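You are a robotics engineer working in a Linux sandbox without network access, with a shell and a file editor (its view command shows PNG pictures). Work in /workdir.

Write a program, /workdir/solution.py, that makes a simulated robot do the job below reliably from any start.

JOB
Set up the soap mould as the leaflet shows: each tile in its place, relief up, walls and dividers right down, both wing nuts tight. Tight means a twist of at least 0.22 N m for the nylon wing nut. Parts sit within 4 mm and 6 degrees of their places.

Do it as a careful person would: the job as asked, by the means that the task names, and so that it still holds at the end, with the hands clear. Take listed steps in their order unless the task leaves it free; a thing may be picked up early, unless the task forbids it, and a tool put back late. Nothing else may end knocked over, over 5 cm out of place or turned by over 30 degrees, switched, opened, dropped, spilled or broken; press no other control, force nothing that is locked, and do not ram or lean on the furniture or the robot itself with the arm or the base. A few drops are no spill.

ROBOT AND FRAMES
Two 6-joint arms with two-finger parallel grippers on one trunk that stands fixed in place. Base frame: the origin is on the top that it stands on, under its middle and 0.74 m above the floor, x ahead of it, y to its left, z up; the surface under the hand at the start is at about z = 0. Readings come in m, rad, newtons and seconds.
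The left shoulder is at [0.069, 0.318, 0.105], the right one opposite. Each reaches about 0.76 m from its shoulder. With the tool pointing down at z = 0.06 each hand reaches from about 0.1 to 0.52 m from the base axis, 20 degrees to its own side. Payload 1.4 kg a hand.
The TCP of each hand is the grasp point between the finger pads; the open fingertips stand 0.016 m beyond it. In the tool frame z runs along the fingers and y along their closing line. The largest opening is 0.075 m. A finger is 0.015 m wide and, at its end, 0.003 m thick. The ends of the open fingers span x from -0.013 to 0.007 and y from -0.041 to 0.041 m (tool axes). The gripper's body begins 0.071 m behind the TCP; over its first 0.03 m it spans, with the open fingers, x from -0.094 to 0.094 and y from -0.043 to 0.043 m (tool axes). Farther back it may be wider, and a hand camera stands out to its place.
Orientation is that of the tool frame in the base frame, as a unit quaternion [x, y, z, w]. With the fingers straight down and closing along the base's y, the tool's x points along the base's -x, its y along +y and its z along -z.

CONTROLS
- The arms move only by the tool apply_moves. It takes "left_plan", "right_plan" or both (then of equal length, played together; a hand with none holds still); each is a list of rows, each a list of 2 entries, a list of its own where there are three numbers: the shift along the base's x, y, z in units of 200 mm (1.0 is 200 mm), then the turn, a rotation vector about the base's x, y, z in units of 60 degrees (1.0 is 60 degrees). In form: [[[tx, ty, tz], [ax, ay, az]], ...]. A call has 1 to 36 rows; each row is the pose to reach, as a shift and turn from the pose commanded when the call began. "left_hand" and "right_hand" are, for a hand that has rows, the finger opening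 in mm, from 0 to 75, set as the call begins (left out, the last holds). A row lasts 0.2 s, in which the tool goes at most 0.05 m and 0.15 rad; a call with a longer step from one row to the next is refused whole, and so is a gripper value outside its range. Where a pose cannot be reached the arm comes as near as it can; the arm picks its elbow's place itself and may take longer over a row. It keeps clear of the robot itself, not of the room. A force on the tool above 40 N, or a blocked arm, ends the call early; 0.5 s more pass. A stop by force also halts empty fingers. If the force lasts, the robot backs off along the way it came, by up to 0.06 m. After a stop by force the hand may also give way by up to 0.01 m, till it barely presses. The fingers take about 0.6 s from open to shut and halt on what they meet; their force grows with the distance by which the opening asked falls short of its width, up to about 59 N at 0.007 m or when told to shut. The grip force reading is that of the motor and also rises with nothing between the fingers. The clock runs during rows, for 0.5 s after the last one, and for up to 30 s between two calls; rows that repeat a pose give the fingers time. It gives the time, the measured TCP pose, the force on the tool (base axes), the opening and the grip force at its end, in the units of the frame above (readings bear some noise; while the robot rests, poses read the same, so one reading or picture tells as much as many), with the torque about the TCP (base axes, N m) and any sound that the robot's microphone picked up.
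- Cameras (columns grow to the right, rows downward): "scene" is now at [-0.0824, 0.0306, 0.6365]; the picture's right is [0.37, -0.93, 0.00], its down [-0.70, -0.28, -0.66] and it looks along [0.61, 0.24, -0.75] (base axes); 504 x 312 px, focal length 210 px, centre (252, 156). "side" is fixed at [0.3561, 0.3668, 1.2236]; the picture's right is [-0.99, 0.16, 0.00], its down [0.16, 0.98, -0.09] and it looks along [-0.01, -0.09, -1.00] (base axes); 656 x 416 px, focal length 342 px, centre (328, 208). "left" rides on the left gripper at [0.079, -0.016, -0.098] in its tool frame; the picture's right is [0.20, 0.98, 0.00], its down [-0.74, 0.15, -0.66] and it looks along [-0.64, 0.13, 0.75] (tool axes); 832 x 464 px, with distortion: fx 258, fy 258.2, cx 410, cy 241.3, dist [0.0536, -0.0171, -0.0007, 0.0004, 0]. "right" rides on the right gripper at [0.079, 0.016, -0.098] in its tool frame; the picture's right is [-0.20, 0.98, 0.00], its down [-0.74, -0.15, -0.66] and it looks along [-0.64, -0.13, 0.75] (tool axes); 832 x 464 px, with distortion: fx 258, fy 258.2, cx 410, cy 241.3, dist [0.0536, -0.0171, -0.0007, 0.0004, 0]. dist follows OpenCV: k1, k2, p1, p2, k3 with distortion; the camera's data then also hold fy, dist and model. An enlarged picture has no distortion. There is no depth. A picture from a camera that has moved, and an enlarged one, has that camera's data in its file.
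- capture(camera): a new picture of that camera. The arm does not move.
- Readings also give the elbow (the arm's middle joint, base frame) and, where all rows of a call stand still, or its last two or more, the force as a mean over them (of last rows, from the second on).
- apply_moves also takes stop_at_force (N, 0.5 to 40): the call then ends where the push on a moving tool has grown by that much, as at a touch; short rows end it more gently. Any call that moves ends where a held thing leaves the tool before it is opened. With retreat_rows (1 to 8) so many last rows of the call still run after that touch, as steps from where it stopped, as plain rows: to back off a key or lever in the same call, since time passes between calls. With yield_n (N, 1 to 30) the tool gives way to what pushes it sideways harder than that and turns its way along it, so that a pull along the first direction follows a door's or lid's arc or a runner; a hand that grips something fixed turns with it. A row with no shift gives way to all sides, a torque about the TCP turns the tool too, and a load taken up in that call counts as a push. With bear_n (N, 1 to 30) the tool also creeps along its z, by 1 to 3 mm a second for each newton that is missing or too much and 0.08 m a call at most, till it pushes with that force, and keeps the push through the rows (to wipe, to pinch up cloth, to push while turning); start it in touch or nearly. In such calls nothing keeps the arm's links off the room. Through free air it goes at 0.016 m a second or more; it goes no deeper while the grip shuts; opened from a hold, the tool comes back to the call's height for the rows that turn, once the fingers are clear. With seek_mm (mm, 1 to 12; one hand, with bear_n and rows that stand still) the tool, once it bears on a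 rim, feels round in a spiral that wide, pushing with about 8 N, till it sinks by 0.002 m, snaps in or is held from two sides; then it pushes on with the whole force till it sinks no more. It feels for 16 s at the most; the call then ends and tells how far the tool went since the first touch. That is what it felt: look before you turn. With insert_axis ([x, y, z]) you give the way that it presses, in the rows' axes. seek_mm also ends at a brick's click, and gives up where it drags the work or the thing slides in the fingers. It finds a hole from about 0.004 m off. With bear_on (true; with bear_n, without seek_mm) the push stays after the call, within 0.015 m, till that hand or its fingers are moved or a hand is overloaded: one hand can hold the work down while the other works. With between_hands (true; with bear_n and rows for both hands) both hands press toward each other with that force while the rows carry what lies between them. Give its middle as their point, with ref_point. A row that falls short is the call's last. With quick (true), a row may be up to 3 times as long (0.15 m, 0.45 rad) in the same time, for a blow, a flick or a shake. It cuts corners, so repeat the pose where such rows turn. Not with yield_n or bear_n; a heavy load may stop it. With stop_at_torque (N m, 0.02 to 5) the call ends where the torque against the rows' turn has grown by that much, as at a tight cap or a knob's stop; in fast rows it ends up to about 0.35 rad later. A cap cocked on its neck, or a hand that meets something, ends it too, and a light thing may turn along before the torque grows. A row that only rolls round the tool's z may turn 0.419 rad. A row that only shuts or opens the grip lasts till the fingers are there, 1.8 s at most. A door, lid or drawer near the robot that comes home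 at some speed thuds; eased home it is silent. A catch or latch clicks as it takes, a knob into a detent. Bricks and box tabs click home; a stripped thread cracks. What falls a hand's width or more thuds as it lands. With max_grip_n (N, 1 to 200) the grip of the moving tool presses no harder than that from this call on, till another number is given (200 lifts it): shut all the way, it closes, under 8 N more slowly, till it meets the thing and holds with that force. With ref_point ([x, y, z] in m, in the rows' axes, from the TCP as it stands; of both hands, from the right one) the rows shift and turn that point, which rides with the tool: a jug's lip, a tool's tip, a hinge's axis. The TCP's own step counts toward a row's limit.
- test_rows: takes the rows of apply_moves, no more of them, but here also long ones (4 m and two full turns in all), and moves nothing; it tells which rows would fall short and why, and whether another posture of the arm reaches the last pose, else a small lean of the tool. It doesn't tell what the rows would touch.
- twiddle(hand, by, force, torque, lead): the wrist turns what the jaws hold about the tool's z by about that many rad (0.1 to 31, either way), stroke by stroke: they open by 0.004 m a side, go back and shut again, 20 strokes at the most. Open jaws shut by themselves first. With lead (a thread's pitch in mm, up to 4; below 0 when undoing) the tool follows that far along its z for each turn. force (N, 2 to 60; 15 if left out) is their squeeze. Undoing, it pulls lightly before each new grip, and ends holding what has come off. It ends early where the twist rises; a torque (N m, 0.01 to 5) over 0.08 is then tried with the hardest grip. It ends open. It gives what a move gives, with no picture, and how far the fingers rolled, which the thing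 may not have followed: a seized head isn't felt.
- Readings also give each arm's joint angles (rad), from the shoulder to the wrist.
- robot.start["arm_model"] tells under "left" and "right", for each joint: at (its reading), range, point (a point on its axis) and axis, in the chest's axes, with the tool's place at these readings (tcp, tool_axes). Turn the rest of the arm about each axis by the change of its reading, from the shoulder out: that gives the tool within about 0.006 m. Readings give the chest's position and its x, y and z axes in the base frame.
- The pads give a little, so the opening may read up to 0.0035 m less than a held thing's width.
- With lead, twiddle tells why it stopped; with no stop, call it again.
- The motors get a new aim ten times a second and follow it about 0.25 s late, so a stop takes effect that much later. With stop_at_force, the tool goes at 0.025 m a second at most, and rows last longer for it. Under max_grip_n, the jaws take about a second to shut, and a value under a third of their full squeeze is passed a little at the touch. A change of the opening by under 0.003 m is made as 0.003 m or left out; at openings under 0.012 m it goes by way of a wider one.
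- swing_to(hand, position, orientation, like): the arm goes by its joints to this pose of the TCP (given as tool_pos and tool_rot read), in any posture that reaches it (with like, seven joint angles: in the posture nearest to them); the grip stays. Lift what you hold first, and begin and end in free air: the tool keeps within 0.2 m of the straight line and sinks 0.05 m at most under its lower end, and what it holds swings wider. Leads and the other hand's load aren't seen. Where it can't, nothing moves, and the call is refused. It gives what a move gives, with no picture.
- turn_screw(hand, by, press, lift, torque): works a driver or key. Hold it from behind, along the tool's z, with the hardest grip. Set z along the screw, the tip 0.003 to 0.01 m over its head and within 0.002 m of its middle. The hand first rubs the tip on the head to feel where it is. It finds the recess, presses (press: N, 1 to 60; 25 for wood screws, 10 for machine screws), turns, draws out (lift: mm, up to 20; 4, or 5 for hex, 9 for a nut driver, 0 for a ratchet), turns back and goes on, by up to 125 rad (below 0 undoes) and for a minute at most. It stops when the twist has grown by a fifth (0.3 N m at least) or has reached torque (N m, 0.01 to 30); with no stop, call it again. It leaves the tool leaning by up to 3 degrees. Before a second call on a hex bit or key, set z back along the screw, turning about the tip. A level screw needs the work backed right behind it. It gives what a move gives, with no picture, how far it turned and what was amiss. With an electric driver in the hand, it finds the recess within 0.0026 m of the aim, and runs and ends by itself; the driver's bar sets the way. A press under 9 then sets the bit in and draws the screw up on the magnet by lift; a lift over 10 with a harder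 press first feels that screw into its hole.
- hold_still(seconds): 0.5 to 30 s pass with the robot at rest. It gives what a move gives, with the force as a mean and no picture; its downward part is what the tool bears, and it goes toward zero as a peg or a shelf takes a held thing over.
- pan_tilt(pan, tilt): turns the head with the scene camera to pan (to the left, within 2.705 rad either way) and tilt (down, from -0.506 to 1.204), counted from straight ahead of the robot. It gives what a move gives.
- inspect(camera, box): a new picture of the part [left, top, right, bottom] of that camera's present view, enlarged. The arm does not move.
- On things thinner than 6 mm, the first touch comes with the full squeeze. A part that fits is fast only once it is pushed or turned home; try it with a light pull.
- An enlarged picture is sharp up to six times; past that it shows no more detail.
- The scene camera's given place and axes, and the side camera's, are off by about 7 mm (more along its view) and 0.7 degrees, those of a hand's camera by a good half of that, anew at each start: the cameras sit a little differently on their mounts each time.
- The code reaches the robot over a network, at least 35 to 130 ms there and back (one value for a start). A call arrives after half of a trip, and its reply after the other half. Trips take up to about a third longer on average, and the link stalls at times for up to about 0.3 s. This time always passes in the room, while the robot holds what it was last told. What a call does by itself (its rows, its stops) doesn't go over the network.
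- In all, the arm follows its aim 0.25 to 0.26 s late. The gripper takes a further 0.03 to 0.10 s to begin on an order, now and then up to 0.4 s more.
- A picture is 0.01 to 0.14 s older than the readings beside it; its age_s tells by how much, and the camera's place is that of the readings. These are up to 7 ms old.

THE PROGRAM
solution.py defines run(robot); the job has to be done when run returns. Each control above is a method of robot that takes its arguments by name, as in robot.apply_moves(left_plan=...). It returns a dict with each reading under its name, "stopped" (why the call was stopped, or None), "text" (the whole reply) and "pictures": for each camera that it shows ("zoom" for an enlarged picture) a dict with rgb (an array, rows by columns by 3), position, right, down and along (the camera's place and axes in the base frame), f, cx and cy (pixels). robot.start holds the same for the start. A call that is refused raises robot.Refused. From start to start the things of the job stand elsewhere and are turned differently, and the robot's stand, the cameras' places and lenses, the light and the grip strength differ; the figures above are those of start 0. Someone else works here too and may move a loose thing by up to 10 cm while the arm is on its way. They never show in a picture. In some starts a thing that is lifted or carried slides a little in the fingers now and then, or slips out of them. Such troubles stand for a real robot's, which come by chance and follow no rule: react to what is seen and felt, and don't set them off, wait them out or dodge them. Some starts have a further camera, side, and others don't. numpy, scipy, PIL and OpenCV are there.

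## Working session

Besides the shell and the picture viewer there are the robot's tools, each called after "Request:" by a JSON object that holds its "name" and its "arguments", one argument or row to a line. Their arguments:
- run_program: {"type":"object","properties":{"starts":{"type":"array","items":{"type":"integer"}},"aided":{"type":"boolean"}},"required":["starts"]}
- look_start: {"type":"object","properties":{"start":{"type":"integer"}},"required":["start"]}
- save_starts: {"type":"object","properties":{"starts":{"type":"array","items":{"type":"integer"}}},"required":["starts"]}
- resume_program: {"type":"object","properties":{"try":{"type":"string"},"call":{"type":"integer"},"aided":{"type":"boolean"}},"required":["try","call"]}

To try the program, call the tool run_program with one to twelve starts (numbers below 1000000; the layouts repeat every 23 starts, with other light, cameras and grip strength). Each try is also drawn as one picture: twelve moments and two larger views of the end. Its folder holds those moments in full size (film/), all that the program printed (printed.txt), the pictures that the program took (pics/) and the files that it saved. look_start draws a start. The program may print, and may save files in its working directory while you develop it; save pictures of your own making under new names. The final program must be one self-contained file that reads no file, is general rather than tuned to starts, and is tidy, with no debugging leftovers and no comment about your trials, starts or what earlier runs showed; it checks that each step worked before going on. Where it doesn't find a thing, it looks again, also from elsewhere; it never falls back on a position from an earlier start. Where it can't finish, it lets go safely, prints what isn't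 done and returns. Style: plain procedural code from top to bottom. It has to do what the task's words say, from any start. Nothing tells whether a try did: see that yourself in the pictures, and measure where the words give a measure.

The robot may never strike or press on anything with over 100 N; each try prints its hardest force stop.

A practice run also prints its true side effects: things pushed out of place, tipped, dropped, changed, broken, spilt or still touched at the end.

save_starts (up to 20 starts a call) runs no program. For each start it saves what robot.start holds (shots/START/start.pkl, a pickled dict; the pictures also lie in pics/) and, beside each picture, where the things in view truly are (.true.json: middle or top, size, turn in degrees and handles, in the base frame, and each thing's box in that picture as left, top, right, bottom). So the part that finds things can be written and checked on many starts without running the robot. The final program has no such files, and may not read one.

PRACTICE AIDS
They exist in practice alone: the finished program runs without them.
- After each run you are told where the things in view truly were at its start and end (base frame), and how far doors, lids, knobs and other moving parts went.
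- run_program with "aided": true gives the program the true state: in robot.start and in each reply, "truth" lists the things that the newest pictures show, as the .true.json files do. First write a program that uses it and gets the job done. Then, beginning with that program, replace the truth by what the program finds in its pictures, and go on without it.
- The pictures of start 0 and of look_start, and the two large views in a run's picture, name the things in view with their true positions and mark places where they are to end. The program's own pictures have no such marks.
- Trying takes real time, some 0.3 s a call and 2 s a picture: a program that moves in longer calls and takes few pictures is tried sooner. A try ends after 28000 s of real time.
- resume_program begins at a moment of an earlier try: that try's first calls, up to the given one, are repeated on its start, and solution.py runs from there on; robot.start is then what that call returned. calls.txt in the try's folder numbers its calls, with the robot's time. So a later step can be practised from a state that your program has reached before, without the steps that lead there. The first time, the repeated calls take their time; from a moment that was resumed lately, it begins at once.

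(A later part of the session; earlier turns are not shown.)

```bash
cd /workdir; cat src/4_planning*
```

```text
# ---------------------------------------------------------------- keeping clear of things

def grid(xs, ys, zs, radius):
    return np.array([(x, y, z, radius) for x in xs for y in ys for z in zs], float) / 1000


def finger_balls():
    """Balls (x, y, z, radius) that cover a finger; y counts outward from its pad."""
    balls = []
    for z in (15.5, 13, 10, 7, 4, 1, -2.5, -6, -10):
        back, thickness = -5 - 0.79 * (16 - z), 3.1 + 0.174 * (16 - z)
        balls.append(grid(np.linspace(back + 0.5, 7, int((7 - back) / 5) + 2), (0.8, thickness - 0.5), [z], 0.5))
    for z, back, thickness in ((-16, -30, 9), (-23, -34, 12), (-31, -40, 15), (-39, -48, 19), (-47, -58, 23), (-55, -72, 27)):
        balls.append(grid(np.linspace(back + 3, 5, int((7 - back) / 9) + 2), (3.5, thickness - 3), [z], 4.5))
    return np.vstack(balls)


FINGER_BALLS = finger_balls()
PALM_BALLS = np.vstack([grid(np.linspace(-80, -6, 5), np.linspace(-42, 42, 5), [-80], 17),
                        grid([-44], [0], (-120, -160, -200, -240), 50), grid((15, 35, 55), (-8, 8), [-122], 16)])
FOREARM_BALLS, WRIST_BALLS = grid([0], [0], (0, 70, 130, 190, 252), 48), grid((-58, -30, 0), [0], [74], 36)


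def hand_balls(arm, opening):
    camera = grid([83], [-16 * SIDE[arm]], [-103], 25)
    return np.vstack([(FINGER_BALLS + [0, opening / 2, 0, 0]) * [1, k, 1, 1] for k in (-1, 1)] + [PALM_BALLS, camera])


def part_balls(kind, in_hand):
    low, high = SHAPES[kind]["box"] * 1000
    balls = grid(*[np.linspace(a, b, int((b - a) / 12) + 2) for a, b in zip(low, high)], 0)
    balls[:, :3] = apply(in_hand, balls[:, :3])
    return balls


def block_at(T, box):
    """An obstacle: the box (low corner, high corner) in the frame T."""
    box = np.asarray(box, float)
    T, half = T @ pose(p=box.mean(0)), (box[1] - box[0]) / 2
    extent = np.abs(T[:3, :3]) @ half
    return T, half, T[:3, 3] - extent, T[:3, 3] + extent


ROBOT_BLOCKS = ([block_at(pose(ry(-0.31), (-0.006, 0, 0.15)), [[-0.08, -0.035, -0.05], [0, 0.035, 0.55]]),
                 block_at(pose(), [[-0.05, -0.04, 0], [0.025, 0.04, 0.115]]), block_at(pose(), [[-0.05, -0.055, 0], [0.055, 0.055, 0.04]])]
                + [block_at(pose(p=arm_foot(arm)), box) for arm in ARMS
                   for box in ([[-0.05, -0.05, 0], [0.06, 0.05, 0.15]], [[-0.04, -0.1, 0], [0.04, 0.1, 0.022]])])
FINGER_BOXES = np.array([[(-18, 0, 0), (7.5, 6.2, 16)], [(-30.5, 0, -16), (7.5, 9, 0)],
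                         [(-45, 0, -36), (8, 19, -16)], [(-74, 0, -60), (8, 29, -36)]]) / 1000
BODY_BOXES = np.array([[(-97, -60, -97), (11, 60, -60)], [(-94, -50, -290), (6, 50, -97)], [(0, -41, -140), (108, 41, -78)]]) / 1000
BENCH, CELL = np.array([[0.03, -0.72], [0.78, 0.92]]), 0.004
UNSEEN = block_at(pose(), [[0.12, -1, 0], [1, 1, 0.085]])


def hand_blocks(T, opening):
    fingers = [np.sort((box + [0, opening / 2, 0]) * [1, k, 1], 0) for box in FINGER_BOXES for k in (-1, 1)]
    return [block_at(T, box) for box in fingers + list(BODY_BOXES)]


def link_blocks(job, arm, q):
    frames = job["stand"][arm] @ links(arm, q + job["joint_error"][arm])
    return [block_at(T, mask["box"]) for T, mask in zip(frames, (LINK_MASK, LINK_MASK, WRIST_MASK))]


def free_of_clutter(clutter, xy):
    """How far each point lies from the bench's edges and from the things on it that are not part of the job."""
    return sample(clutter, (xy - BENCH[0])[..., ::-1] / CELL)


def obstacles(job, without=()):
    blocks = ROBOT_BLOCKS + job["walls"] + [UNSEEN] * (not job["calibrated"])
    for name, T in job["poses"].items():
        if name not in without:
            solid = SHAPES[job["kind"][name]]
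            blocks = blocks + [block_at(T, box) for box in (solid["boxes"] if name in ("base", "rack") else [solid["box"]])]
    return {"blocks": blocks, "clutter": job["clutter"]}


def clearance(poses, balls, around, most=0.04, bench=True):
    """For each pose, the least gap between the balls that it carries and the bench or the obstacles."""
    points = balls[:, :3] @ poses[:, :3, :3].transpose(0, 2, 1) + poses[:, None, :3, 3]
    radius, height = np.broadcast_to(balls[:, 3], points.shape[:2]), points[..., 2]
    gap = np.minimum((height - radius).min(1), most) if bench else np.full(len(poses), most)
    if "clutter" in around:
        beside = free_of_clutter(around["clutter"], points[..., :2]) + 0.3 * np.maximum(height - 0.08, 0)
        gap = np.minimum(gap, (np.maximum(beside, height - 0.32) - radius).min(1))
    low, high = (points - radius[..., None]).min(1) - most, (points + radius[..., None]).max(1) + most
    for T, half, block_low, block_high in around.get("blocks", []):
        near = np.nonzero((low < block_high).all(1) & (high > block_low).all(1))[0]
        if len(near):
            out = np.abs((points[near] - T[:3, 3]) @ T[:3, :3]) - half
            gap[near] = np.minimum(gap[near], (norm(np.maximum(out, 0)) + np.minimum(out.max(2), 0) - radius[near]).min(1))
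    return gap


def room_for_arm(job, arm, q, around):
    _, fore, wrist = (job["stand"][arm] @ T for T in links(arm, q + job["joint_error"][arm]))
    return np.minimum(clearance(fore, FOREARM_BALLS, around), clearance(wrist, WRIST_BALLS, around))


def route(job, arm, start, end, balls, around):
    """A list of joint angles from start to end that goes up, across and down again, the room along it, and what room it lacks."""
    def rise(q, height):
        T = tool_for(job, arm, q)
        steps = np.arange(0.01, height - T[2, 3], 0.01)
        higher = joints_for(job, arm, pose(p=np.outer(steps, [0, 0, 1])) @ T)[0]
        return np.vstack([q, np.clip(higher, Q_LOW + 0.02, Q_HIGH - 0.02)])

    def across(a, b):
        return np.linspace(a, b, int(np.abs(b - a).max() / 0.035) + 2)

    best = None
    for height, drawn_in in ((0, 0), (0.07, 0), (0.11, 0), (0.15, 0), (0.19, 0), (0.24, 0), (0.19, 0.5), (0.24, 0.5), (0.3, 0), (0.3, 0.9)):
        up, down = rise(start, height), rise(end, height)[::-1]
        corners = [up[-1], down[0]]
        if drawn_in:
            corners[1:1] = [q + drawn_in * np.array([0, 1, 1, 0, 0, 0]) * ([0, -0.5, 1.9, 0, 0, 0] - q) for q in corners]
        path = np.vstack([up] + [across(a, b) for a, b in zip(corners, corners[1:])] + [down])
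        tools = tool_for(job, arm, path)
        room = np.minimum(clearance(tools, balls, around), room_for_arm(job, arm, path, around))
        gone = np.r_[0, np.cumsum(norm(np.diff(tools[:, :3, 3], axis=0)) + 0.1 * norm(np.diff(path[:, 3:], axis=0)))]
        wanted = np.minimum(0.02, np.minimum(room[0] - 0.002 + 0.2 * gone, room[-1] - 0.002 + 0.2 * (gone[-1] - gone)))
        lack = (wanted - room).max()
        if best is None or lack < best[2] - 0.001:
            best = path, room, lack
        if lack <= 0.001:
            break
    return best


# ---------------------------------------------------------------- grasps

def grasps_across(kind, axis, box, anchors, angles, least_area):
    """Tool poses in a part's frame that close along axis on the box (mm), the fingertips at the anchors."""
    box, found = np.array(box, float).reshape(3, 2).T / 1000, []
    pad = np.array([(x, 0, z) for z in np.arange(15, -20, -2.0) for x in np.arange(6.5, -5 - 0.79 * (16 - z), -2.0)]) / 1000
    closing, first = np.eye(3)[axis], np.eye(3)[2 if axis < 2 else 0]
    for sign in (-1, 1):
        for angle in angles:
            along = rot(closing * angle) @ -first
            R = np.c_[np.cross(sign * closing, along), sign * closing, along]
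            for anchor in anchors(along):
                T = pose(R, np.array(anchor) / 1000 - R @ [0.001, 0, 0.016])
                touch = apply(T, pad)
                touch = touch[((touch >= box[0]) & (touch <= box[1])).all(1)]
                if len(touch) * 4 >= least_area:
                    lever = touch.mean(0) - middle(kind)
                    lever[2] *= 0.3
                    span = max(SHAPES[kind]["box"][1] - SHAPES[kind]["box"][0])
                    cost = 100 / min(len(touch) * 4, 330) + (norm(lever) / (0.012 + 0.12 * span)) ** 2
                    found.append((T, box[1, axis] - box[0, axis], cost + 1.5 * (box[1, axis] - box[0, axis] > 0.06)))
    return found


def grasp_table(kind):
    def at(xs, ys, zs):
        return lambda along: [(x, y, z) for x in xs for y in ys for z in zs]

    def on_wings(along):
        (y, z), (way_y, way_z) = np.abs(along[1:]), np.sign(along[1:])
        if z > 0.88:
            return [[0, 0, 15.5] + 7.5 * along]
        return [(0, way_y * (6.3 - 6.2 * z), 15.5 + way_z * 6.2 * y * min(1, 2 * z))]

    def on_edges(xs, reach):
        return lambda along: [(x, np.sign(along[1]) * (reach - 6.3 * abs(along[0])), 25) for x in xs]

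    angles = np.radians(np.arange(0, 360, 7.5 if kind == "nut" else 10))
    if kind in TILES:
        box = (-33.5, 33.5, -23.5, 23.5, 0, 13)
        ways = [(1, box, at((-18, 0, 18), [0], (3.8, 6.5, 9.2)), 70), (0, box, at([0], (-10, 0, 10), (3.8, 6.5, 9.2)), 70)]
    elif kind == "wall":
        box = (-140, 140, -7, 7, 0, 50)
        ways = [(1, box, at((-85, -60, -18, 0, 18, 60, 85), [0], [25]), 150), (2, box, on_edges((-128, -100, -70, -35, 0, 35, 70, 100, 128), 4.5), 90)]
    elif kind == "block":
        box = (-15, 15, -51, 51, 0, 50)
        ways = [(0, box, at([0], (-30, -15, 0, 15, 30), (18, 25, 32)), 150), (2, box, at((-3, 3), (-36, -20, 20, 36), [25]), 150)]
    elif kind == "long divider":
        box = (-111.5, 111.5, -2, 2, 0, 50)
        ways = [(1, box, at((-70, -12, 0, 12, 70), [0], (18, 25, 32)), 150), (2, box, on_edges((-100, -80, -58, -12, 12, 58, 80, 100), 1.2), 20)]
    elif kind == "short divider":
        box = (-55.5, 55.5, -2, 2, 0, 50)
        ways = [(1, box, at((-36, -28, -20, -12, 12, 20, 28, 36), [0], (18, 27, 34)), 150), (2, box, on_edges((-46, -32, -18, 18, 32, 46), 1.2), 20)]
    elif kind == "cleat":
        box = (-15, 15, -78, 78, 10, 24)
        ways = [(0, box, at([0], (-60, -40, -20, 0, 20, 40, 60), (13, 16, 19)), 90), (2, box, at((-5, 5), (-45, -20, 20, 45), [17]), 120)]
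    else:
        ways = [(0, (-19, 19, -7, 7, 10, 21), on_wings, 20)]
    found = [g for axis, box, anchors, area in ways for g in grasps_across(kind, axis, box, anchors, angles, area)]
    tools, widths, costs = (np.array(column) for column in zip(*found))
    body = np.vstack([PALM_BALLS] + [hand_balls(arm, 0)[-1:] for arm in ARMS])
    free = clearance(tools, body, {"blocks": [block_at(pose(), SHAPES[kind]["box"])]}, bench=False) > 0.001
    upright = np.max([-(turn @ tools)[:, 2, 2] for turn in alike(kind)], 0) > 0.75
    return {"tool": tools[free], "width": widths[free], "cost": costs[free], "upright": upright[free]}


GRASPS = {kind: grasp_table(kind) for kind in ENTRY}
BACK_OFF = shift(0, 0, -0.045)


def grasp_at(kind, a, index):
    return {"arm": ARMS[a], "index": index, "tool": GRASPS[kind]["tool"][index], "width": GRASPS[kind]["width"][index]}


def room_for_hand(arm, tools, width, around):
    """The least gap that the hand, open by width, keeps on its way in to each tool pose."""
    return np.min([clearance(tools @ shift(0, 0, -back), hand_balls(arm, width), around, 0.012, False) for back in (0, 0.02, 0.045)], 0)


def jaws_for(arm, T, width, around):
    """How wide to open around a part: about halfway to its neighbours."""
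    return min(width + np.clip(room_for_hand(arm, T[None], width, around)[0] * 1.5, 0.003, 0.018), 0.075)


def reach_cost(job, arm, tools, lift):
    """What it costs an arm to work at these tool poses and above them; infinite where it cannot."""
    margin = np.min([joints_for(job, arm, T)[1] for T in (tools, shift(0, 0, lift) @ tools, tools @ shift(0, 0, -0.025))], 0)
    lean = np.arccos(np.clip(-tools[..., 2, 2], -1, 1))
    return np.where((margin > 0.025) & (lean < 1.1), 0.1 / np.clip(margin + 0.02, 0.01, 0.3) + (lean / 0.6) ** 2, np.inf)


def roll_of(T):
    return np.arctan(T[2, 0] / T[2, 1])


def as_gripped(kind, T):
    """The pose that a part's grasps go by. A lying nut may have rolled onto a wing; the hand follows that slope only a little."""
    if not lies_flat(kind, T):
        return T
    return pose(T[:3, :3] @ rz(-0.7 * roll_of(T)), np.r_[T[:2, 3], 0.0075 + 0.007 * abs(roll_of(T))])


def grasp_costs(job, name, T, around, seat=False, only=None):
    """The cost of each grasp (arms by grasps) for taking or leaving a part at the pose T."""
    kind = job["kind"][name]
    table = GRASPS[kind]
    tools = as_gripped(kind, T) @ table["tool"]
    costs = np.array([reach_cost(job, arm, tools, ENTRY[kind] + 0.008 if seat else 0.025) for arm in ARMS]) + table["cost"] / 2
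    if only is not None:
        costs[~only] = np.inf
    for row, arm in zip(costs, ARMS):
        for width in np.unique(table["width"][np.isfinite(row)]):
            k = np.nonzero(np.isfinite(row) & (table["width"] == width))[0]
            room, over_bench = room_for_hand(arm, tools[k], width, around), clearance(tools[k], hand_balls(arm, width), {}, 0.004)
            room = np.minimum(room, room_for_arm(job, arm, joints_for(job, arm, tools[k])[0], around) - 0.006)
            cramped = (1 if seat else 3) * (1 - room / 0.012) ** 2 + 0.4 * (1 - over_bench / 0.004) ** 2
            row[k] += np.where(np.minimum(room, over_bench) > 0.0002, cramped, np.inf)
    return costs


def spots_for(kind, rests, around):
    """Free places on the bench for a part: its poses when let go, its poses at rest, and how cramped each place is.

    rests holds pairs of turns, as let go and as at rest."""
    places = [(x, y) for x in np.arange(0.14, 0.53, 0.035) for y in np.arange(-0.48, 0.6, 0.04)]
    shifts, spots = pose(p=np.c_[places, np.zeros(len(places))]), []
    balls = part_balls(kind, pose())
    for yaw in np.arange(12) * np.pi / 6:
        for held, rest in rests:
            held, rest = (shifts @ resting(kind, rz(yaw) @ R) for R in (held, rest))
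            room = clearance(rest, balls, around, bench=False)
            spots += [(held[k], rest[k], 2 * (1 - room[k] / 0.04) ** 2) for k in np.nonzero(room > 0.014)[0]]
    spots = [spots[k] for k in np.random.default_rng(0).permutation(len(spots))[:900]]
    return [np.array(column) for column in zip(*spots)]


def seat_costs(job, name, seat, around):
    """The poses in which a part fits a seat, and for each the costs of leaving it there."""
    kind = job["kind"][name]
    turns = [pose(rz(a)) for a in np.arange(12) * np.pi / 6] if kind == "nut" else alike(kind)
    goals = [job["poses"]["base"] @ seat @ turn for turn in turns]
    return goals, np.array([grasp_costs(job, name, goal, around, seat=True) for goal in goals])


def shunned(job, kind):
    """An extra cost for each grasp (arms by grasps) that is much like one which has failed."""
    tools = GRASPS[kind]["tool"]
    costs = np.zeros((len(ARMS), len(tools)))
    for failed in job["failed"].get(kind, []):
        gap = norm(tools[:, :3, 3] - failed["tool"][:3, 3]) / 0.03 + norm((tools[:, :3, :3] - failed["tool"][:3, :3]).reshape(-1, 9))
        costs[ARMS.index(failed["arm"])] += 2 * np.maximum(1 - gap, 0)
    return costs


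# ---------------------------------------------------------------- planning a move
# A plan names a part, a grasp and the part's goal. There it goes into a seat, to the other hand's next grasp, or onto the bench.

def plan_by_way_of_bench(job, name, taking, leaving, around):
    """The first of several moves that bring a part to its seat with new grips in between, or None."""
    kind = job["kind"][name]
    table, rests = GRASPS[kind], [(np.eye(3), np.eye(3))]
    if kind == "nut":
        rests = [(rx(a), np.eye(3)) for a in np.radians([-15, 0, 15])] + [(rx(np.pi / 2),) * 2]
    spots = spots_for(kind, rests, around)
    if not spots or kind in DIVIDERS:
        return None
    held, rest, cramped = spots
    useful = [np.argsort(row)[:min(np.isfinite(row).sum(), 25)] for row in np.vstack([taking, leaving])]
    common = np.argsort(table["cost"] + 9 * ~table["upright"] * (kind != "nut") + np.random.default_rng(0).random(len(table["cost"])))
    for more, most_moves in ((0, 2), (200, 4)):
        k = np.unique(np.concatenate(useful + [common[:more]]))
        put, take = (np.vstack([bench_costs(job, kind, poses[n:n + 100], k) for n in range(0, len(poses), 100)]) for poses in (held, rest))
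        to_go = leaving[:, k]
        for _ in range(1, most_moves):
            onward = take + to_go
            total = (taking[:, k] + put).min((1, 2)) + onward.min((1, 2)) + cramped
            best = {"cost": np.inf}
            for n in np.argsort(total)[:40]:
                if best["cost"] <= total[n] + 1.0:
                    break
                only = np.zeros(taking.shape, bool)
                only[:, k] = np.isfinite(onward[n])
                after = (grasp_costs(job, name, rest[n], around, only=only)[:, k] + to_go).min()
                first = taking + grasp_costs(job, name, held[n], around, only=np.isfinite(taking))
                if first.min() + after + cramped[n] < best["cost"]:
                    grasp = grasp_at(kind, *np.unravel_index(first.argmin(), first.shape))
                    best = {"name": name, "grasp": grasp, "goal": held[n], "cost": first.min() + after + cramped[n]}
            if "name" in best:
                return best
            to_go = (put + (onward.min((1, 2)) + cramped)[:, None, None]).min(0)
    return None


def bench_costs(job, kind, poses, k):
    """The costs (poses by arms by grasps) of the grasps k for a part on the bench, as if nothing stood near it."""
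    tools, over_bench = np.array([as_gripped(kind, T) for T in poses])[:, None] @ GRASPS[kind]["tool"][k], {}
    tilts = [tuple(np.round(T[2], 4)) for T in poses]
    for tilt, row in zip(tilts, tools):
        if tilt not in over_bench:
            over_bench[tilt] = np.where(clearance(row, hand_balls("left", 0.05), {}) > 0.0002, GRASPS[kind]["cost"][k] / 2, np.inf)
    return np.stack([reach_cost(job, arm, tools, 0.025) + [over_bench[tilt] for tilt in tilts] for arm in ARMS], 1)


HAND_OVER_GAP, HAND_OVER_BACK = 0.02, 0.07


def room_between_hands(kind, given, k):
    """How near two hands come when one, with each of the grasps k, takes a part from the other's grasp."""
    tools, widths, room = GRASPS[kind]["tool"][k], GRASPS[kind]["width"][k], np.full(len(k), 0.03)
    for width in np.unique(widths):
        n = widths == width
        for back in shift(0, 0, 0), shift(0, 0, -HAND_OVER_BACK / 2), shift(0, 0, -HAND_OVER_BACK):
            coming = clearance(tools[n] @ back, hand_balls(other_arm(given["arm"]), min(width + HAND_OVER_GAP, 0.075)),
                               {"blocks": hand_blocks(given["tool"], given["width"])}, 0.03, False)
            going = clearance(inv(tools[n]) @ given["tool"] @ back, hand_balls(given["arm"], min(given["width"] + HAND_OVER_GAP, 0.075)),
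                              {"blocks": hand_blocks(pose(), width)}, 0.03, False)
            room[n] = np.min([room[n], coming, going], 0)
    return room


def margin_to_meet(job, arm, tools):
    return np.minimum(joints_for(job, arm, tools)[1], joints_for(job, arm, tools @ shift(0, 0, -HAND_OVER_BACK))[1])


def room_to_meet(job, tools, around):
    """The least gap that both arms, with their tools at these poses or drawn back, keep from all else and from each other's links."""
    room = []
    for arm in ARMS:
        other, poses = other_arm(arm), np.array([tools[arm], tools[arm] @ shift(0, 0, -HAND_OVER_BACK)])
        near = dict(around, blocks=around["blocks"] + link_blocks(job, other, joints_for(job, other, tools[other])[0]))
        room += [clearance(poses, hand_balls(arm, 0.06), near), room_for_arm(job, arm, joints_for(job, arm, poses)[0], near)]
    return np.min(room)


def plan_by_way_of_other_hand(job, name, taking, leaving, around):
    """A move that passes a part from hand to hand in the air, so that it can be turned any way; or None."""
    kind, rng = job["kind"][name], np.random.default_rng(job["setbacks"])
    table, options = GRASPS[kind], []
    onward = np.minimum(leaving, np.where(table["upright"], 12 + table["cost"], np.inf))
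    airborne = pose(Rotation.random(12000, rng).as_matrix(), rng.uniform((0.18, -0.25, 0.08), (0.46, 0.3, 0.26), (12000, 3)))
    reached = [airborne[margin_to_meet(job, arm, airborne) > 0.12] for arm in ARMS]
    for flat in np.argsort((taking + 2.5 * rng.random(taking.shape)).ravel())[:min(np.isfinite(taking).sum(), 20)]:
        a, g = np.unravel_index(flat, taking.shape)
        given = grasp_at(kind, a, g)
        k = np.argsort(onward[1 - a] + rng.random(len(onward[0])))[:min(np.isfinite(onward[1 - a]).sum(), 160)]
        room = room_between_hands(kind, given, k)
        k, room = k[room > 0.007][:40], room[room > 0.007][:40]
        goals = reached[a] @ inv(given["tool"])
        margin = np.minimum(margin_to_meet(job, ARMS[1 - a], goals[:, None] @ table["tool"][k]), margin_to_meet(job, ARMS[a], reached[a])[:, None])
        centre = goals[:, :3, :3] @ middle(kind) + goals[:, :3, 3]
        over_mould = np.clip(1.6 - norm(apply(inv(job["poses"]["base"]), centre)[:, :2] / [0.2, 0.12]), 0, 1)
        cost = np.where(margin > 0.08, 0.3 / np.clip(margin, 0.01, 0.4), np.inf) + (12 * centre[:, 2] + 2 * over_mould)[:, None]
        cost += taking[a, g] + onward[1 - a, k] + 3 * (1 - room / 0.03) ** 2
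        best = np.unravel_index(np.argsort(cost.ravel())[:min(np.isfinite(cost).sum(), 60)], cost.shape)
        options += [{"name": name, "grasp": given, "goal": goals[n], "next grasp": grasp_at(kind, 1 - a, k[m]), "cost": cost[n, m]} for n, m in zip(*best)]
    for plan in sorted(options, key=lambda plan: plan["cost"]):
        tools = {grasp["arm"]: plan["goal"] @ grasp["tool"] for grasp in (plan["grasp"], plan["next grasp"])}
        if clearance(plan["goal"][None], part_balls(kind, pose()), around)[0] > 0.025 and room_to_meet(job, tools, around) > 0.022:
            return plan
    return None


def rough_grasp(job, name):
    """Any grip that gets hold of a part, askew if need be: for one that lies too far off or too awkwardly. None if there is none."""
    kind, T, rng, n = job["kind"][name], job["poses"][name], np.random.default_rng(job["setbacks"]), 30000
    half = np.ptp(SHAPES[kind]["box"], axis=0) / 2
    narrow = T[:3, :3].T[half < 0.035]
    closing = np.vstack([rng.choice(np.vstack([narrow, -narrow]), n // 3), rz(rng.uniform(0, 2 * np.pi, n - n // 3))[:, 1]])
    down = closing * closing[:, 2:] - [0, 0, 1] + 1e-9
    along = np.einsum("nij,nj->ni", rot(closing * rng.uniform(-1.1, 1.1, (n, 1))), down / norm(down)[:, None])
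    tips, across = rng.uniform(-1, 1, (n, 3)) * np.maximum(0.8 * half, half - 0.006), closing @ T[:3, :3] + 1e-9
    ends = np.sort([(-half - tips) / across, (half - tips) / across], 0)
    tips = apply(T, middle(kind) + tips + across * (ends[0].max(1) + ends[1].min(1))[:, None] / 2)
    R = np.stack([np.cross(closing, along), closing, along], -1)
    tools = pose(R, tips - R @ [0.001, 0, 0.016])
    skew = np.arccos(np.minimum(np.abs(closing @ narrow.T).max(1), 1))
    fitness = (skew / 0.4) ** 2 + (norm(tips - 0.008 * along - apply(T, middle(kind))) / (0.005 + 0.25 * half.max())) ** 2
    fitness[tips[:, 2] < 0.0015 + 0.0063 * np.abs(R[:, 2, 0])] = np.inf
    around, best = obstacles(job), {"cost": np.inf}
    for arm in ARMS:
        costs = fitness + reach_cost(job, arm, tools, 0.025)
        k = np.argsort(costs)[:min(np.isfinite(costs).sum(), 500)]
        for width in (0.025, 0.045, 0.06, 0.075) if len(k) else ():
            room = np.minimum(room_for_hand(arm, tools[k], width, around), room_for_arm(job, arm, joints_for(job, arm, tools[k])[0], around))
            clear = (room > 0.001) & (clearance(tools[k], hand_balls(arm, width), {}) > 0.0003)
            cost = np.where(clear, costs[k] + 5 * (1 - np.minimum(room / 0.006, 1)) ** 2, np.inf)
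            if cost.min() < best["cost"]:
                tool = inv(as_gripped(kind, T)) @ tools[k[cost.argmin()]]
                best = {"arm": arm, "index": None, "tool": tool, "width": width - 0.003, "cost": cost.min()}
    return best if "arm" in best else None


def plan_aside(job, name, grasp):
    """A move that lays a part, much as it is turned now, at a free place within easy reach; or None."""
    kind, T, arm, around = job["kind"][name], job["poses"][name], grasp["arm"], obstacles(job, [name])
    level = levelled(kind, T)[0][:3, :3]
    spots = spots_for(kind, [(level, level), (T[:3, :3], level)], around)
    if not spots:
        return None
    held, rest, cramped = spots
    tools = np.array([as_gripped(kind, goal) for goal in held]) @ grasp["tool"]
    centre = rest[:, :3, :3] @ middle(kind) + rest[:, :3, 3]
    cost = reach_cost(job, arm, tools, 0.025) + 2 * cramped + 20 * (held[:, :3, :3] @ middle(kind) + held[:, :3, 3] - centre)[:, 2]
    cost += 4 * norm(centre - T[:3, 3]) + 40 * np.maximum(np.abs(norm(centre - arm_foot(arm)) - 0.3) - 0.06, 0)
    for k in np.argsort(cost)[:np.isfinite(cost).sum()]:
        room = min(room_for_hand(arm, tools[k:k + 1], 0.075, around)[0], room_for_arm(job, arm, joints_for(job, arm, tools[k:k + 1])[0], around)[0])
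        if room > 0.008 and clearance(tools[k:k + 1], hand_balls(arm, grasp["width"]), {})[0] > -0.003:
            return {"name": name, "grasp": grasp, "goal": held[k], "cost": cost[k], "rough": True}
    return None


def plan_move(job, names, seats):
    """The best next move for one of the named parts toward one of the seats (kind, pose on the base), or None."""
    options, known, held = [], {}, job["held"]
    for name in names:
        kind, around = job["kind"][name], obstacles(job, [name])
        taking = shunned(job, kind) + (np.inf if held else grasp_costs(job, name, job["poses"][name], around))
        if held and held["index"] is not None and held["setbacks"] < 2:
            taking[ARMS.index(held["arm"]), held["index"]] = 0
        for n in [n for n, (other, _) in enumerate(seats) if other == kind]:
            known[n] = known.get(n) or seat_costs(job, name, seats[n][1], around)
            goals, leaving = known[n]
            total = taking + leaving
            k, a, g = np.unravel_index(total.argmin(), total.shape)
            plan = {"name": name, "grasp": grasp_at(kind, a, g), "goal": goals[k], "seat": seats[n][1], "cost": total.min()}
            options.append((plan, taking, leaving.min(0) + shunned(job, kind), around))
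    options = [option for option in options if np.isfinite(option[1].min() + option[2].min())]
    options.sort(key=lambda option: (option[0]["cost"], option[1].min() + option[2].min()))
    for plan, taking, leaving, around in options:
        detour = plan["cost"] > 9 and plan_by_way_of_bench(job, plan["name"], taking, leaving, around)
        if detour and detour["cost"] / 2 + 2 < plan["cost"]:
            return detour
        if np.isfinite(plan["cost"]):
            return plan
    for plan, taking, leaving, around in options:
        plan = plan_by_way_of_other_hand(job, plan["name"], taking, leaving, around)
        if plan:
            return plan
    for name in names:
        grasp = held or rough_grasp(job, name)
        plan = grasp and plan_aside(job, name, grasp)
        if plan:
            return plan
    return None
```

```bash
cd /workdir; cat src/6_looking*
```

```text
# ---------------------------------------------------------------- looking

def turn_head(job, pan, tilt):
    pan, tilt = float(pan), float(min(tilt, 1.2))
    if np.abs(np.subtract(job["now"]["head pan, tilt"], (pan, tilt))).max() > 0.02:
        note(job, job["robot"].pan_tilt(pan=pan, tilt=tilt))


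def head_camera(job):
    """Roughly where the head's camera is, reckoned from where it was at the start."""
    (pan, tilt), pivot = job["now"]["head pan, tilt"], np.array([-0.16, 0, 0])
    position = pivot + rz(pan - job["first pan"]) @ (job["lens"]["head"]["position"] - pivot)
    return pose(rz(pan - np.pi / 2) @ rx(-np.pi / 2 - tilt), position)


def enlarged(job, camera, box):
    return job["robot"].inspect(camera="scene" if camera == "head" else camera, box=[int(b) for b in box])["pictures"]["zoom"]


def view_of(job, camera, picture):
    view = make_view(picture, camera, job["mount"][camera])
    view.update(source=camera, reading=view["reported"] if camera == "head" else joints(job, camera))
    if camera == "head":
        job["head"] = job["stand"]["head"] @ view["reported"]
    return view


def pixels(job, camera, points):
    """Where points show in a camera's whole picture, as shares of its width and height."""
    lens = job["lens"][camera]
    seen = apply(inv(head_camera(job) if camera == "head" else tool(job, camera) @ job["mount"][camera]), points)
    return ([lens["cx"], lens["cy"]] + lens["f"] * seen[:, :2] / np.maximum(seen[:, 2:], 0.01)) / lens["rgb"].shape[1::-1]


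def face(job, points):
    if (np.abs(pixels(job, "head", points) - 0.5) > 0.45).any():
        x, y, z = points.mean(0)
        turn_head(job, np.arctan2(y, x + 0.16), np.arctan2(0.63 - z, np.hypot(x + 0.16, y) - 0.08))


def look(job, camera, points):
    """A picture from the head or a hand, enlarged so that the points fill it."""
    uv, size = np.clip(pixels(job, camera, points), 0, 1), job["lens"][camera]["rgb"].shape[1::-1]
    half = np.clip(np.ptp(uv, axis=0).max() * 1.08 + 0.03, 1 / 6, 1) / 2
    centre = np.clip((uv.min(0) + uv.max(0)) / 2, half, 1 - half)
    return view_of(job, camera, enlarged(job, camera, np.r_[(centre - half) * size, (centre + half) * size]))


def outline(job, name, T=None, margin=0.0):
    box = SHAPES[job["kind"][name]]["box"] + np.outer([-1, 1], [margin, margin, margin])
    return apply(job["poses"][name] if T is None else T, corners_of(box))


def link_masks(job, arm):
    frames = job["stand"][arm] @ [pose(p=arm_foot(arm) - [0, 0, 0.15]), *links(arm, joints(job, arm) + job["joint_error"][arm])]
    return [("bench", mask, T) for mask, T in zip([LINK_MASK] * 3 + [WRIST_MASK], frames)]


def bench_scene(job):
    return [(name, SHAPES[job["kind"][name]], np.eye(4)) for name in job["poses"]]


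def scene_now(job):
    """All that may show in a picture, as (body, shape, pose on the body), and the bodies' poses."""
    poses = dict(job["poses"], bench=np.eye(4), head=job["head"], **{arm: tool(job, arm) for arm in ARMS})
    if job["held"]:
        poses[job["held"]["name"]] = poses[job["held"]["arm"]] @ job["held"]["in_hand"]
    scene = bench_scene(job)
    for arm in ARMS:
        scene += [(arm, FINGER_MASKS[k], shift(0, k * opening(job, arm) / 2, 0)) for k in (-1, 1)]
        scene += [(arm, HAND_MASK, np.eye(4))] + link_masks(job, arm)
    return scene, poses


def kept(job, view):
    """Makes a view independent of the robot's later moves: it gets a body of its own, and the arms as they stood."""
    scene, poses = scene_now(job)
    old, new = view["body"], f"{view['body']} at {job['now']['time']} {view['centre']}"
    robot = [(new, solid, local) if name == old else ("bench", solid, poses[name] @ local) for name, solid, local in scene[len(bench_scene(job)):]]
    return dict(view, body=new, pose=poses[old], **{"only here": robot})


def poses_with(job, views):
    return dict(job["poses"], bench=np.eye(4), **{view["body"]: view["pose"] for view in views})


def belief(job, name, poses):
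    """What is known of a body's pose before a picture is fitted."""
    T, held = poses[name], job["held"]
    if name in ARMS or name == "head":
        return prior(name, None, T, *((1.5, 0.3) if name in ARMS else (0.8, 0.1)))
    if held and held["name"] == name:
        slide, in_hand = 0.3 if held["checked"] else 3, inv(poses[held["arm"]]) @ T
        if job["kind"][name] == "nut":
            return prior(name, held["arm"], in_hand, (0.3, slide, slide), (5, 1.5, 12), in_hand @ shift(0, 0, 0.015))
        return prior(name, held["arm"], in_hand, (slide, 0.3, slide), (0.4, 4, 0.4), shift(-0.004, 0, 0.002))
    if name in job["placed"] and job["kind"][name] == "nut":
        on_base = inv(poses["base"]) @ T
        return prior(name, "base", pose(rz(heading(on_base)), np.r_[job["placed"][name][:2, 3], on_base[2, 3]]), (0.3, 0.3, 3), (2, 2, 10))
    if name in job["placed"]:
        play = (0.3, 0.3, 0.5) if job["kind"][name] in ("block", "cleat") else (0.5, 0.6, 0.5)
        return prior(name, "base", nearest_alike(job["kind"][name], job["placed"][name], inv(poses["base"]) @ T), play, (0.5, 0.3, 1))
    flat, gap = levelled(job["kind"][name], T)
    if lies_flat(job["kind"][name], T):
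        return prior(name, None, flat, (8, 8, 0.3), (2, 10, 10), pose(rz(heading(T)), flat[:3, 3]))
    if gap < 0.0025:
        return prior(name, None, flat, (8, 8, 0.2), (0.15, 0.15, 5))
    return prior(name, None, T, (8, 8, 1.5), (3, 3, 5))


def shows(job, result, name):
    """How well a part's edges were found; a glossy black nut never shows all of its own."""
    return result["share"][name] / (0.75 if job["kind"][name] == "nut" else 1)


def mould(job):
    return ["base"] + list(job["placed"])


def adopt(job, result, names, arm=None):
    """Takes fitted poses over, and with them where the arm's hand truly is."""
    job["poses"].update({name: result["poses"][name] for name in names})
    if arm:
        job["joint_error"][arm] = job["joint_error"][arm] + joints_for(job, arm, result["poses"][arm])[0] - joints(job, arm)
    if job["held"] and job["held"]["name"] in names:
        job["held"]["in_hand"] = inv(result["poses"][job["held"]["arm"]]) @ result["poses"][job["held"]["name"]]


def probe(view, scene, poses, name, spots):
    """The colours at rows of spots (mm) on a part, for the rows that are wholly in view."""
    camera = poses[view["body"]] @ view["mount"]
    points = apply(inv(camera) @ poses[name], spots.reshape(-1, 3) / 1000)
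    uv = project(view, points)
    placed = [(body, solid, poses[body] @ local) for body, solid, local in scene + view.get("only here", [])]
    depth = cast(camera[:3, 3], rays_of(view, camera, uv), placed)[0]
    shown = ((depth > points[:, 2] - 0.001) & (uv > 0).all(1) & (uv < view["size"]).all(1)).reshape(spots.shape[:2]).all(1)
    return opponent(sample(view["rgb"], uv)).reshape(spots.shape)[shown]


def marks_seen(view, scene, poses, name, kind):
    """How plainly a part's grooves or slots show where its pose puts them."""
    spots, beside = MARKS[kind]
    colour = probe(view, scene, poses, name, np.array(spots)[:, None] + np.outer([0, -1, 1], beside))
    return (np.minimum(norm(colour[:, :1] - colour[:, 1:]).min(1), 0.4) - 0.12).sum()


GROOVE_PROBES = [(y, z) for y in (-5.5, -3.8) for z in (0, 50)] * 2 + [(-7, z) for z in (12, 20, 30, 38)]
MARKS = {"wall": ([(x, y, z) for x in (-GROOVE_X, GROOVE_X) for y, z in GROOVE_PROBES], [8, 0, 0]),
         "block": ([(y - 8, 0, z) for y, z in GROOVE_PROBES], [0, 8, 0]),
         "long divider": ([(x, y, z) for x in (-GROOVE_X, GROOVE_X) for y in (-2, 2) for z in (30, 35, 40, 45)], [8, 0, 0]),
         "short divider": ([(0, y, z) for y in (-2, 2) for z in (5, 10, 15, 20)], [8, 0, 0])}


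def right_way_round(views, scene, poses, name, kind):
    """The part's pose, flipped if its grooves or slots are on the other side. A divider that stands is taken to be upright."""
    options = [poses[name], poses[name] @ flipped(kind)]
    if kind not in MARKS:
        return options[0]
    seen = [sum(marks_seen(view, scene, dict(poses, **{name: T}), name, kind) for view in views) for T in options]
    return options[np.argmax([marks + 0.8 * (kind in DIVIDERS and T[2, 2] > 0.9) for marks, T in zip(seen, options)])]


# ---------------------------------------------------------------- finding things on the bench

# How each material differs from the bench in the picture (see opponent): lit from above, and in the shade.
TINTS = {"table": [(0, 0, 0), (-0.45, 0, 0.02)], "red": [(-0.15, 0.52, -0.07), (-0.8, 0.68, 0.19)],
         "pine": [(0.23, 0.04, 0.19), (-0.45, 0.21, 0.33)], "white": [(0.56, -0.43, -0.42), (0, -0.3, -0.31)],
         "pink": [(0.35, 0.87, -1.0), (-0.39, 1.0, -0.85)], "yellow": [(0.19, 0.03, 1.64), (-0.57, 0.19, 1.85)],
         "green": [(-0.02, -2.0, 0.53), (-0.74, -1.6, 0.68)], "black": [(-0.9, -0.38, -0.5), (-1.4, -0.25, -0.3)],
         "room": [(0.2, -1.9, -1.0), (-0.5, -1.5, -0.9)]}
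VANTAGES = [(None, -0.4), (None, 0.55), ("left", 0.85), ("right", -0.75)]
RACK_TOP = 0.005
Q_ASIDE = np.array([0.75, 0.35, 1.0, 0.9, np.pi / 2, 0.0])


def camera_of(view):
    return view["pose"] @ view["mount"]


def silhouettes(job, view, scene, material=None):
    mask, poses = np.zeros(view["rgb"].shape[:2], np.uint8), poses_with(job, [view])
    for name, solid, local in scene:
        for box, m in zip(solid["boxes"], solid["material"]):
            points = apply(inv(camera_of(view)) @ poses[name] @ local, corners_of(box))
            if material in (None, m) and points[:, 2].max() > 0.05:
                points[:, 2] = np.maximum(points[:, 2], 0.03)
                cv2.fillConvexPoly(mask, cv2.convexHull(np.round(project(view, points)).astype(np.int32)), 1)
    return cv2.dilate(mask, np.ones((3, 3))) > 0


def with_materials(job, view):
    """Adds to a view the material that each pixel shows, judged against the colour of the bench."""
    if view["source"] not in job["bench colour"]:
        xs, ys = range(120, 520, 10), range(-400, 300 if view["source"] == "head" else 500, 10)
        uv = project(view, apply(inv(camera_of(view)), grid(xs, ys, [0], 0)[:, :3]))
        hidden = sample(silhouettes(job, view, bench_scene(job)).astype(np.float32), uv) > 0
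        job["bench colour"][view["source"]] = np.median(sample(view["rgb"], uv[((uv > 0) & (uv < view["size"])).all(1) & ~hidden]), 0)
    colour = opponent(view["rgb"] * ALBEDO[0] / job["bench colour"][view["source"]]) - opponent(ALBEDO[0])
    tints = np.array(list(TINTS.values()), np.float32).reshape(-1, 3) * [0.25, 1, 1]
    nearest = ((tints ** 2).sum(1) - 2 * (colour * [0.25, 1, 1]) @ tints.T).argmin(2)
    view.update(material=np.uint8([MATERIALS.index(m) for m in TINTS])[nearest // 2], lit=nearest % 2 == 0)
    return view


def wide_view(job, vantage):
    """The head's whole picture at twice its size, with one arm held aside or both at rest."""
    aside, pan = vantage
    for arm in ARMS:
        if arm != aside:
            rest(job, arm)
    if aside:
        travel(job, aside, Q_ASIDE)
    turn_head(job, pan, 0.85)
    h, w = np.array(job["lens"]["head"]["rgb"].shape[:2]) // 2
    quarters = [[enlarged(job, "head", (x, y, x + w, y + h)) for x in (0, w)] for y in (0, h)]
    rgb = np.vstack([np.hstack([quarter["rgb"] for quarter in row]) for row in quarters])
    return with_materials(job, kept(job, view_of(job, "head", dict(quarters[0][0], rgb=rgb))))


def template(kind, T):
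    """Points on a part's upper side, points inside it and points just around it, as it lies at T."""
    solid = SHAPES[kind]
    low, high = apply(T, solid["points"]).min(0) - 0.008, apply(T, solid["points"]).max(0) + 0.008
    xy = np.stack(np.meshgrid(np.arange(low[0], high[0], 0.0013), np.arange(low[1], high[1], 0.0013), indexing="ij"), -1)
    depth, material, _ = cast(np.array([0, 0, 8.0]), np.c_[xy.reshape(-1, 2) / 8, -np.ones(xy.size // 2)], [(kind, solid, T)])
    hit, own = (depth < 8).reshape(xy.shape[:2]).astype(np.uint8), (material == solid["material"][0]).reshape(xy.shape[:2])
    top = np.c_[xy[own], 8 - depth[own.ravel()]]
    around = xy[cv2.dilate(hit, np.ones((11, 11))) > cv2.dilate(hit, np.ones((5, 5)))]
    top, around = (points[np.linspace(0, len(points) - 1, 47).astype(int)] for points in (top, around))
    inside = top[::2] * [1, 1, 0.6 if kind != "nut" else 1]
    return top, inside, np.c_[around, np.full(len(around), np.median(top[:, 2]))]


def candidates(job, view, kind, R, height, area):
    """Likely poses of a part that is turned by R and lies at some height, judged by the materials in a view."""
    rng = np.random.default_rng(0)
    scene, camera, m = bench_scene(job), camera_of(view), SHAPES[kind]["material"][0]
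    robot = silhouettes(job, view, view["only here"])
    own = (view["material"] == m) & ~silhouettes(job, view, scene, m) & ~(robot & (MATERIALS[m] in ("white", "black")))
    lit = own & (view["lit"] | (kind == "nut"))
    doubt = 0.35 * (robot | silhouettes(job, view, scene))
    around = lit if kind != "nut" else (view["material"] != MATERIALS.index("table")) & (doubt == 0) | own
    maps = np.dstack([np.maximum(lit, doubt), np.maximum(own, doubt), around]).astype(np.float32)
    T = shift(0, 0, height) @ resting(kind, R)
    groups = template(kind, T)
    points, group = np.vstack(groups), np.repeat([0, 1, 2], [len(g) for g in groups])
    weights = np.array([0.6, 0.4, -0.8])[group] / np.bincount(group)[group]
    rays = rays_of(view, camera, np.argwhere(lit)[:, ::-1])
    xy = camera[:2, 3] + rays[:, :2] * (np.median(groups[0][:, 2]) - camera[2, 3]) / np.minimum(rays[:, 2:], -0.01)
    xy = xy[(xy > area[0]).all(1) & (xy < area[1]).all(1) & (free_of_clutter(job["clutter"], xy) > 0)]
    if not len(xy):
        return []
    radius = norm(points[:, :2]).max()
    xy = rng.permutation(xy[np.unique(np.round(xy / (0.012 if kind == "base" else 0.005)), axis=0, return_index=True)[1]])[:1500]
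    yaws = np.arange(0, 2 * np.pi if kind == "nut" else np.pi, min(0.012 / radius, 0.3))
    d = np.c_[np.repeat(xy, len(yaws), 0), np.tile(yaws, len(xy))]

    def scores(d, blur):
        c, s = np.cos(d[:, 2:]), np.sin(d[:, 2:])
        world = np.stack(np.broadcast_arrays(d[:, :1] + c * points[:, 0] - s * points[:, 1], d[:, 1:2] + s * points[:, 0] + c * points[:, 1], points[:, 2]), -1)
        uv = project(view, (world.astype(np.float32) - camera[:3, 3].astype(np.float32)) @ camera[:3, :3].astype(np.float32))
        values = sample(cv2.GaussianBlur(maps, (0, 0), blur), uv)[:, np.arange(len(points)), group]
        return np.where(((uv > 0) & (uv < view["size"])).all(2), values, 0.3) @ weights

    def distinct(d, score, count):
        keep = []
        for k in np.argsort(-score)[:3000]:
            gaps = np.abs(d[keep] - d[k]) if keep else np.ones((1, 3))
            if (norm(gaps[:, :2]) + radius * np.abs(np.sin(gaps[:, 2] / (1 + (kind == "nut"))))).min() > 0.006 + 0.12 * radius:
                keep.append(k)
                if len(keep) == count:
                    break
        return d[keep], score[keep]

    d, score = distinct(d, np.concatenate([scores(part, 1.5) for part in np.array_split(d, len(d) // 15000 + 1)]), 30)
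    for size in (0.005, 0.003, 0.002, 0.001):
        trials = d[:, None] + np.r_[np.zeros((1, 3)), rng.normal(size=(60, 3))] * [size, size, size / radius]
        score = scores(trials.reshape(-1, 3), 0.8).reshape(len(d), -1)
        d, score = trials[np.arange(len(d)), score.argmax(1)], score.max(1)
    return [(value, pose(rz(yaw), (x, y, 0)) @ T) for (x, y, yaw), value in zip(*distinct(d, score, 4))]


def spot(job, views, name, turns, heights=None, area=BENCH):
    """Looks for a part in views of the head. Gives how well the best pose fits (0 to 1) and that pose."""
    kind = job["kind"][name]
    heights = heights or [RACK_TOP if kind in DIVIDERS and turns[0][2, 2] == 1 else 0]
    found = [(score, T, view) for view in views for R in turns for height in heights for score, T in candidates(job, view, kind, R, height, area)]
    best = 0, None
    for score, T, view in sorted(found, key=lambda f: -f[0])[:5]:
        if score < max(0.25, 2 * best[0] - 1 + 0.05):
            break
        scene, poses = bench_scene(job) + [(name, SHAPES[kind], np.eye(4))], dict(poses_with(job, [view]), **{name: T})
        poses = search([view], scene, poses, [name], {name}, (2.5, 2.5, 0), (0, 0, 0.15 / norm(np.ptp(SHAPES[kind]["box"], axis=0)) * 1.5))
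        result = fit([view], scene, poses, [belief(job, name, poses)], {name}, (4, 3), 3.0)
        merit = (score + result["share"][name]) / 2
        if merit > best[0]:
            best = merit, right_way_round([view], scene, result["poses"], name, kind)
    return best


def map_clutter(job, views):
    """Maps the signed distance to the bench's edges and to the tall things on it, with all that these hide."""
    xy = np.stack(np.meshgrid(*[np.arange(low, high, CELL) for low, high in BENCH.T], indexing="ij"), -1)
    foreign, bare = np.zeros((2,) + xy.shape[:2], bool)
    for view in views:
        known = silhouettes(job, view, bench_scene(job) + view["only here"])
        odd = np.isin(view["material"], [MATERIALS.index(m) for m in ("white", "black", "room")])
        uv = project(view, apply(inv(camera_of(view)), np.dstack([xy, np.zeros(xy.shape[:2])])))
        inside = ((uv > 0) & (uv < view["size"] - 1)).all(2) & (sample(known.astype(np.float32), uv) == 0)
        foreign |= inside & (sample(odd.astype(np.float32), uv) > 0.5)
        bare |= inside & (sample((view["material"] == 0).astype(np.float32), uv) > 0.5)
    foreign = (foreign & ~bare & ((xy[..., 0] > 0.48) | (np.abs(xy[..., 1]) > 0.42))).astype(np.uint8)
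    _, labels, stats, _ = cv2.connectedComponentsWithStats(cv2.morphologyEx(foreign, cv2.MORPH_OPEN, np.ones((3, 3))))
    foreign = ((labels > 0) & (stats[labels, cv2.CC_STAT_AREA] > 400)).astype(np.uint8)
    labels = cv2.connectedComponents(1 - cv2.morphologyEx(foreign, cv2.MORPH_CLOSE, np.ones((9, 9))))[1]
    free = (labels == labels[40, 180]).astype(np.uint8)
    sides = xy[(free == 0) & (xy[..., 0] > 0.12) & (xy[..., 0] < 0.48), 1]
    right, left = sides[sides < -0.4].max(initial=BENCH[0, 1]), sides[sides > 0.4].min(initial=BENCH[1, 1])
    job["walls"] = [block_at(pose(), [[-1, low, 0], [1, high, 1]]) for low, high in ((-2, right), (left, 2))]
    job["clutter"] = CELL * (cv2.distanceTransform(free, cv2.DIST_L2, 5) - cv2.distanceTransform(1 - free, cv2.DIST_L2, 5)).clip(-250, 250)


SURE, LIKELY = 0.78, 0.65


def survey(job, names, views):
    """Finds the named parts anew. Adds to the views, from one side after another, till all of them show well."""
    merits = dict.fromkeys(names, 0)
    for name in names:
        job["poses"].pop(name, None)
    for count, usual, enough in ((2, True, SURE), (4, True, SURE), (4, False, LIKELY)):
        wanted = [name for name in names if merits[name] < enough - 0.15 * (job["kind"][name] == "nut")]
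        if wanted:
            views += [wide_view(job, vantage) for vantage in VANTAGES[len(views):count]]
        for name in wanted:
            turns, usual_turns = rest_turns(job["kind"][name]), 4 if job["kind"][name] == "nut" else 1
            best = job["poses"].pop(name, None)
            merit, T = spot(job, views, name, turns[:usual_turns] if usual else turns[usual_turns:])
            if merit > max(merits[name], 0.5):
                merits[name], best = merit, T
            if best is not None:
                job["poses"][name] = best
    return merits
```

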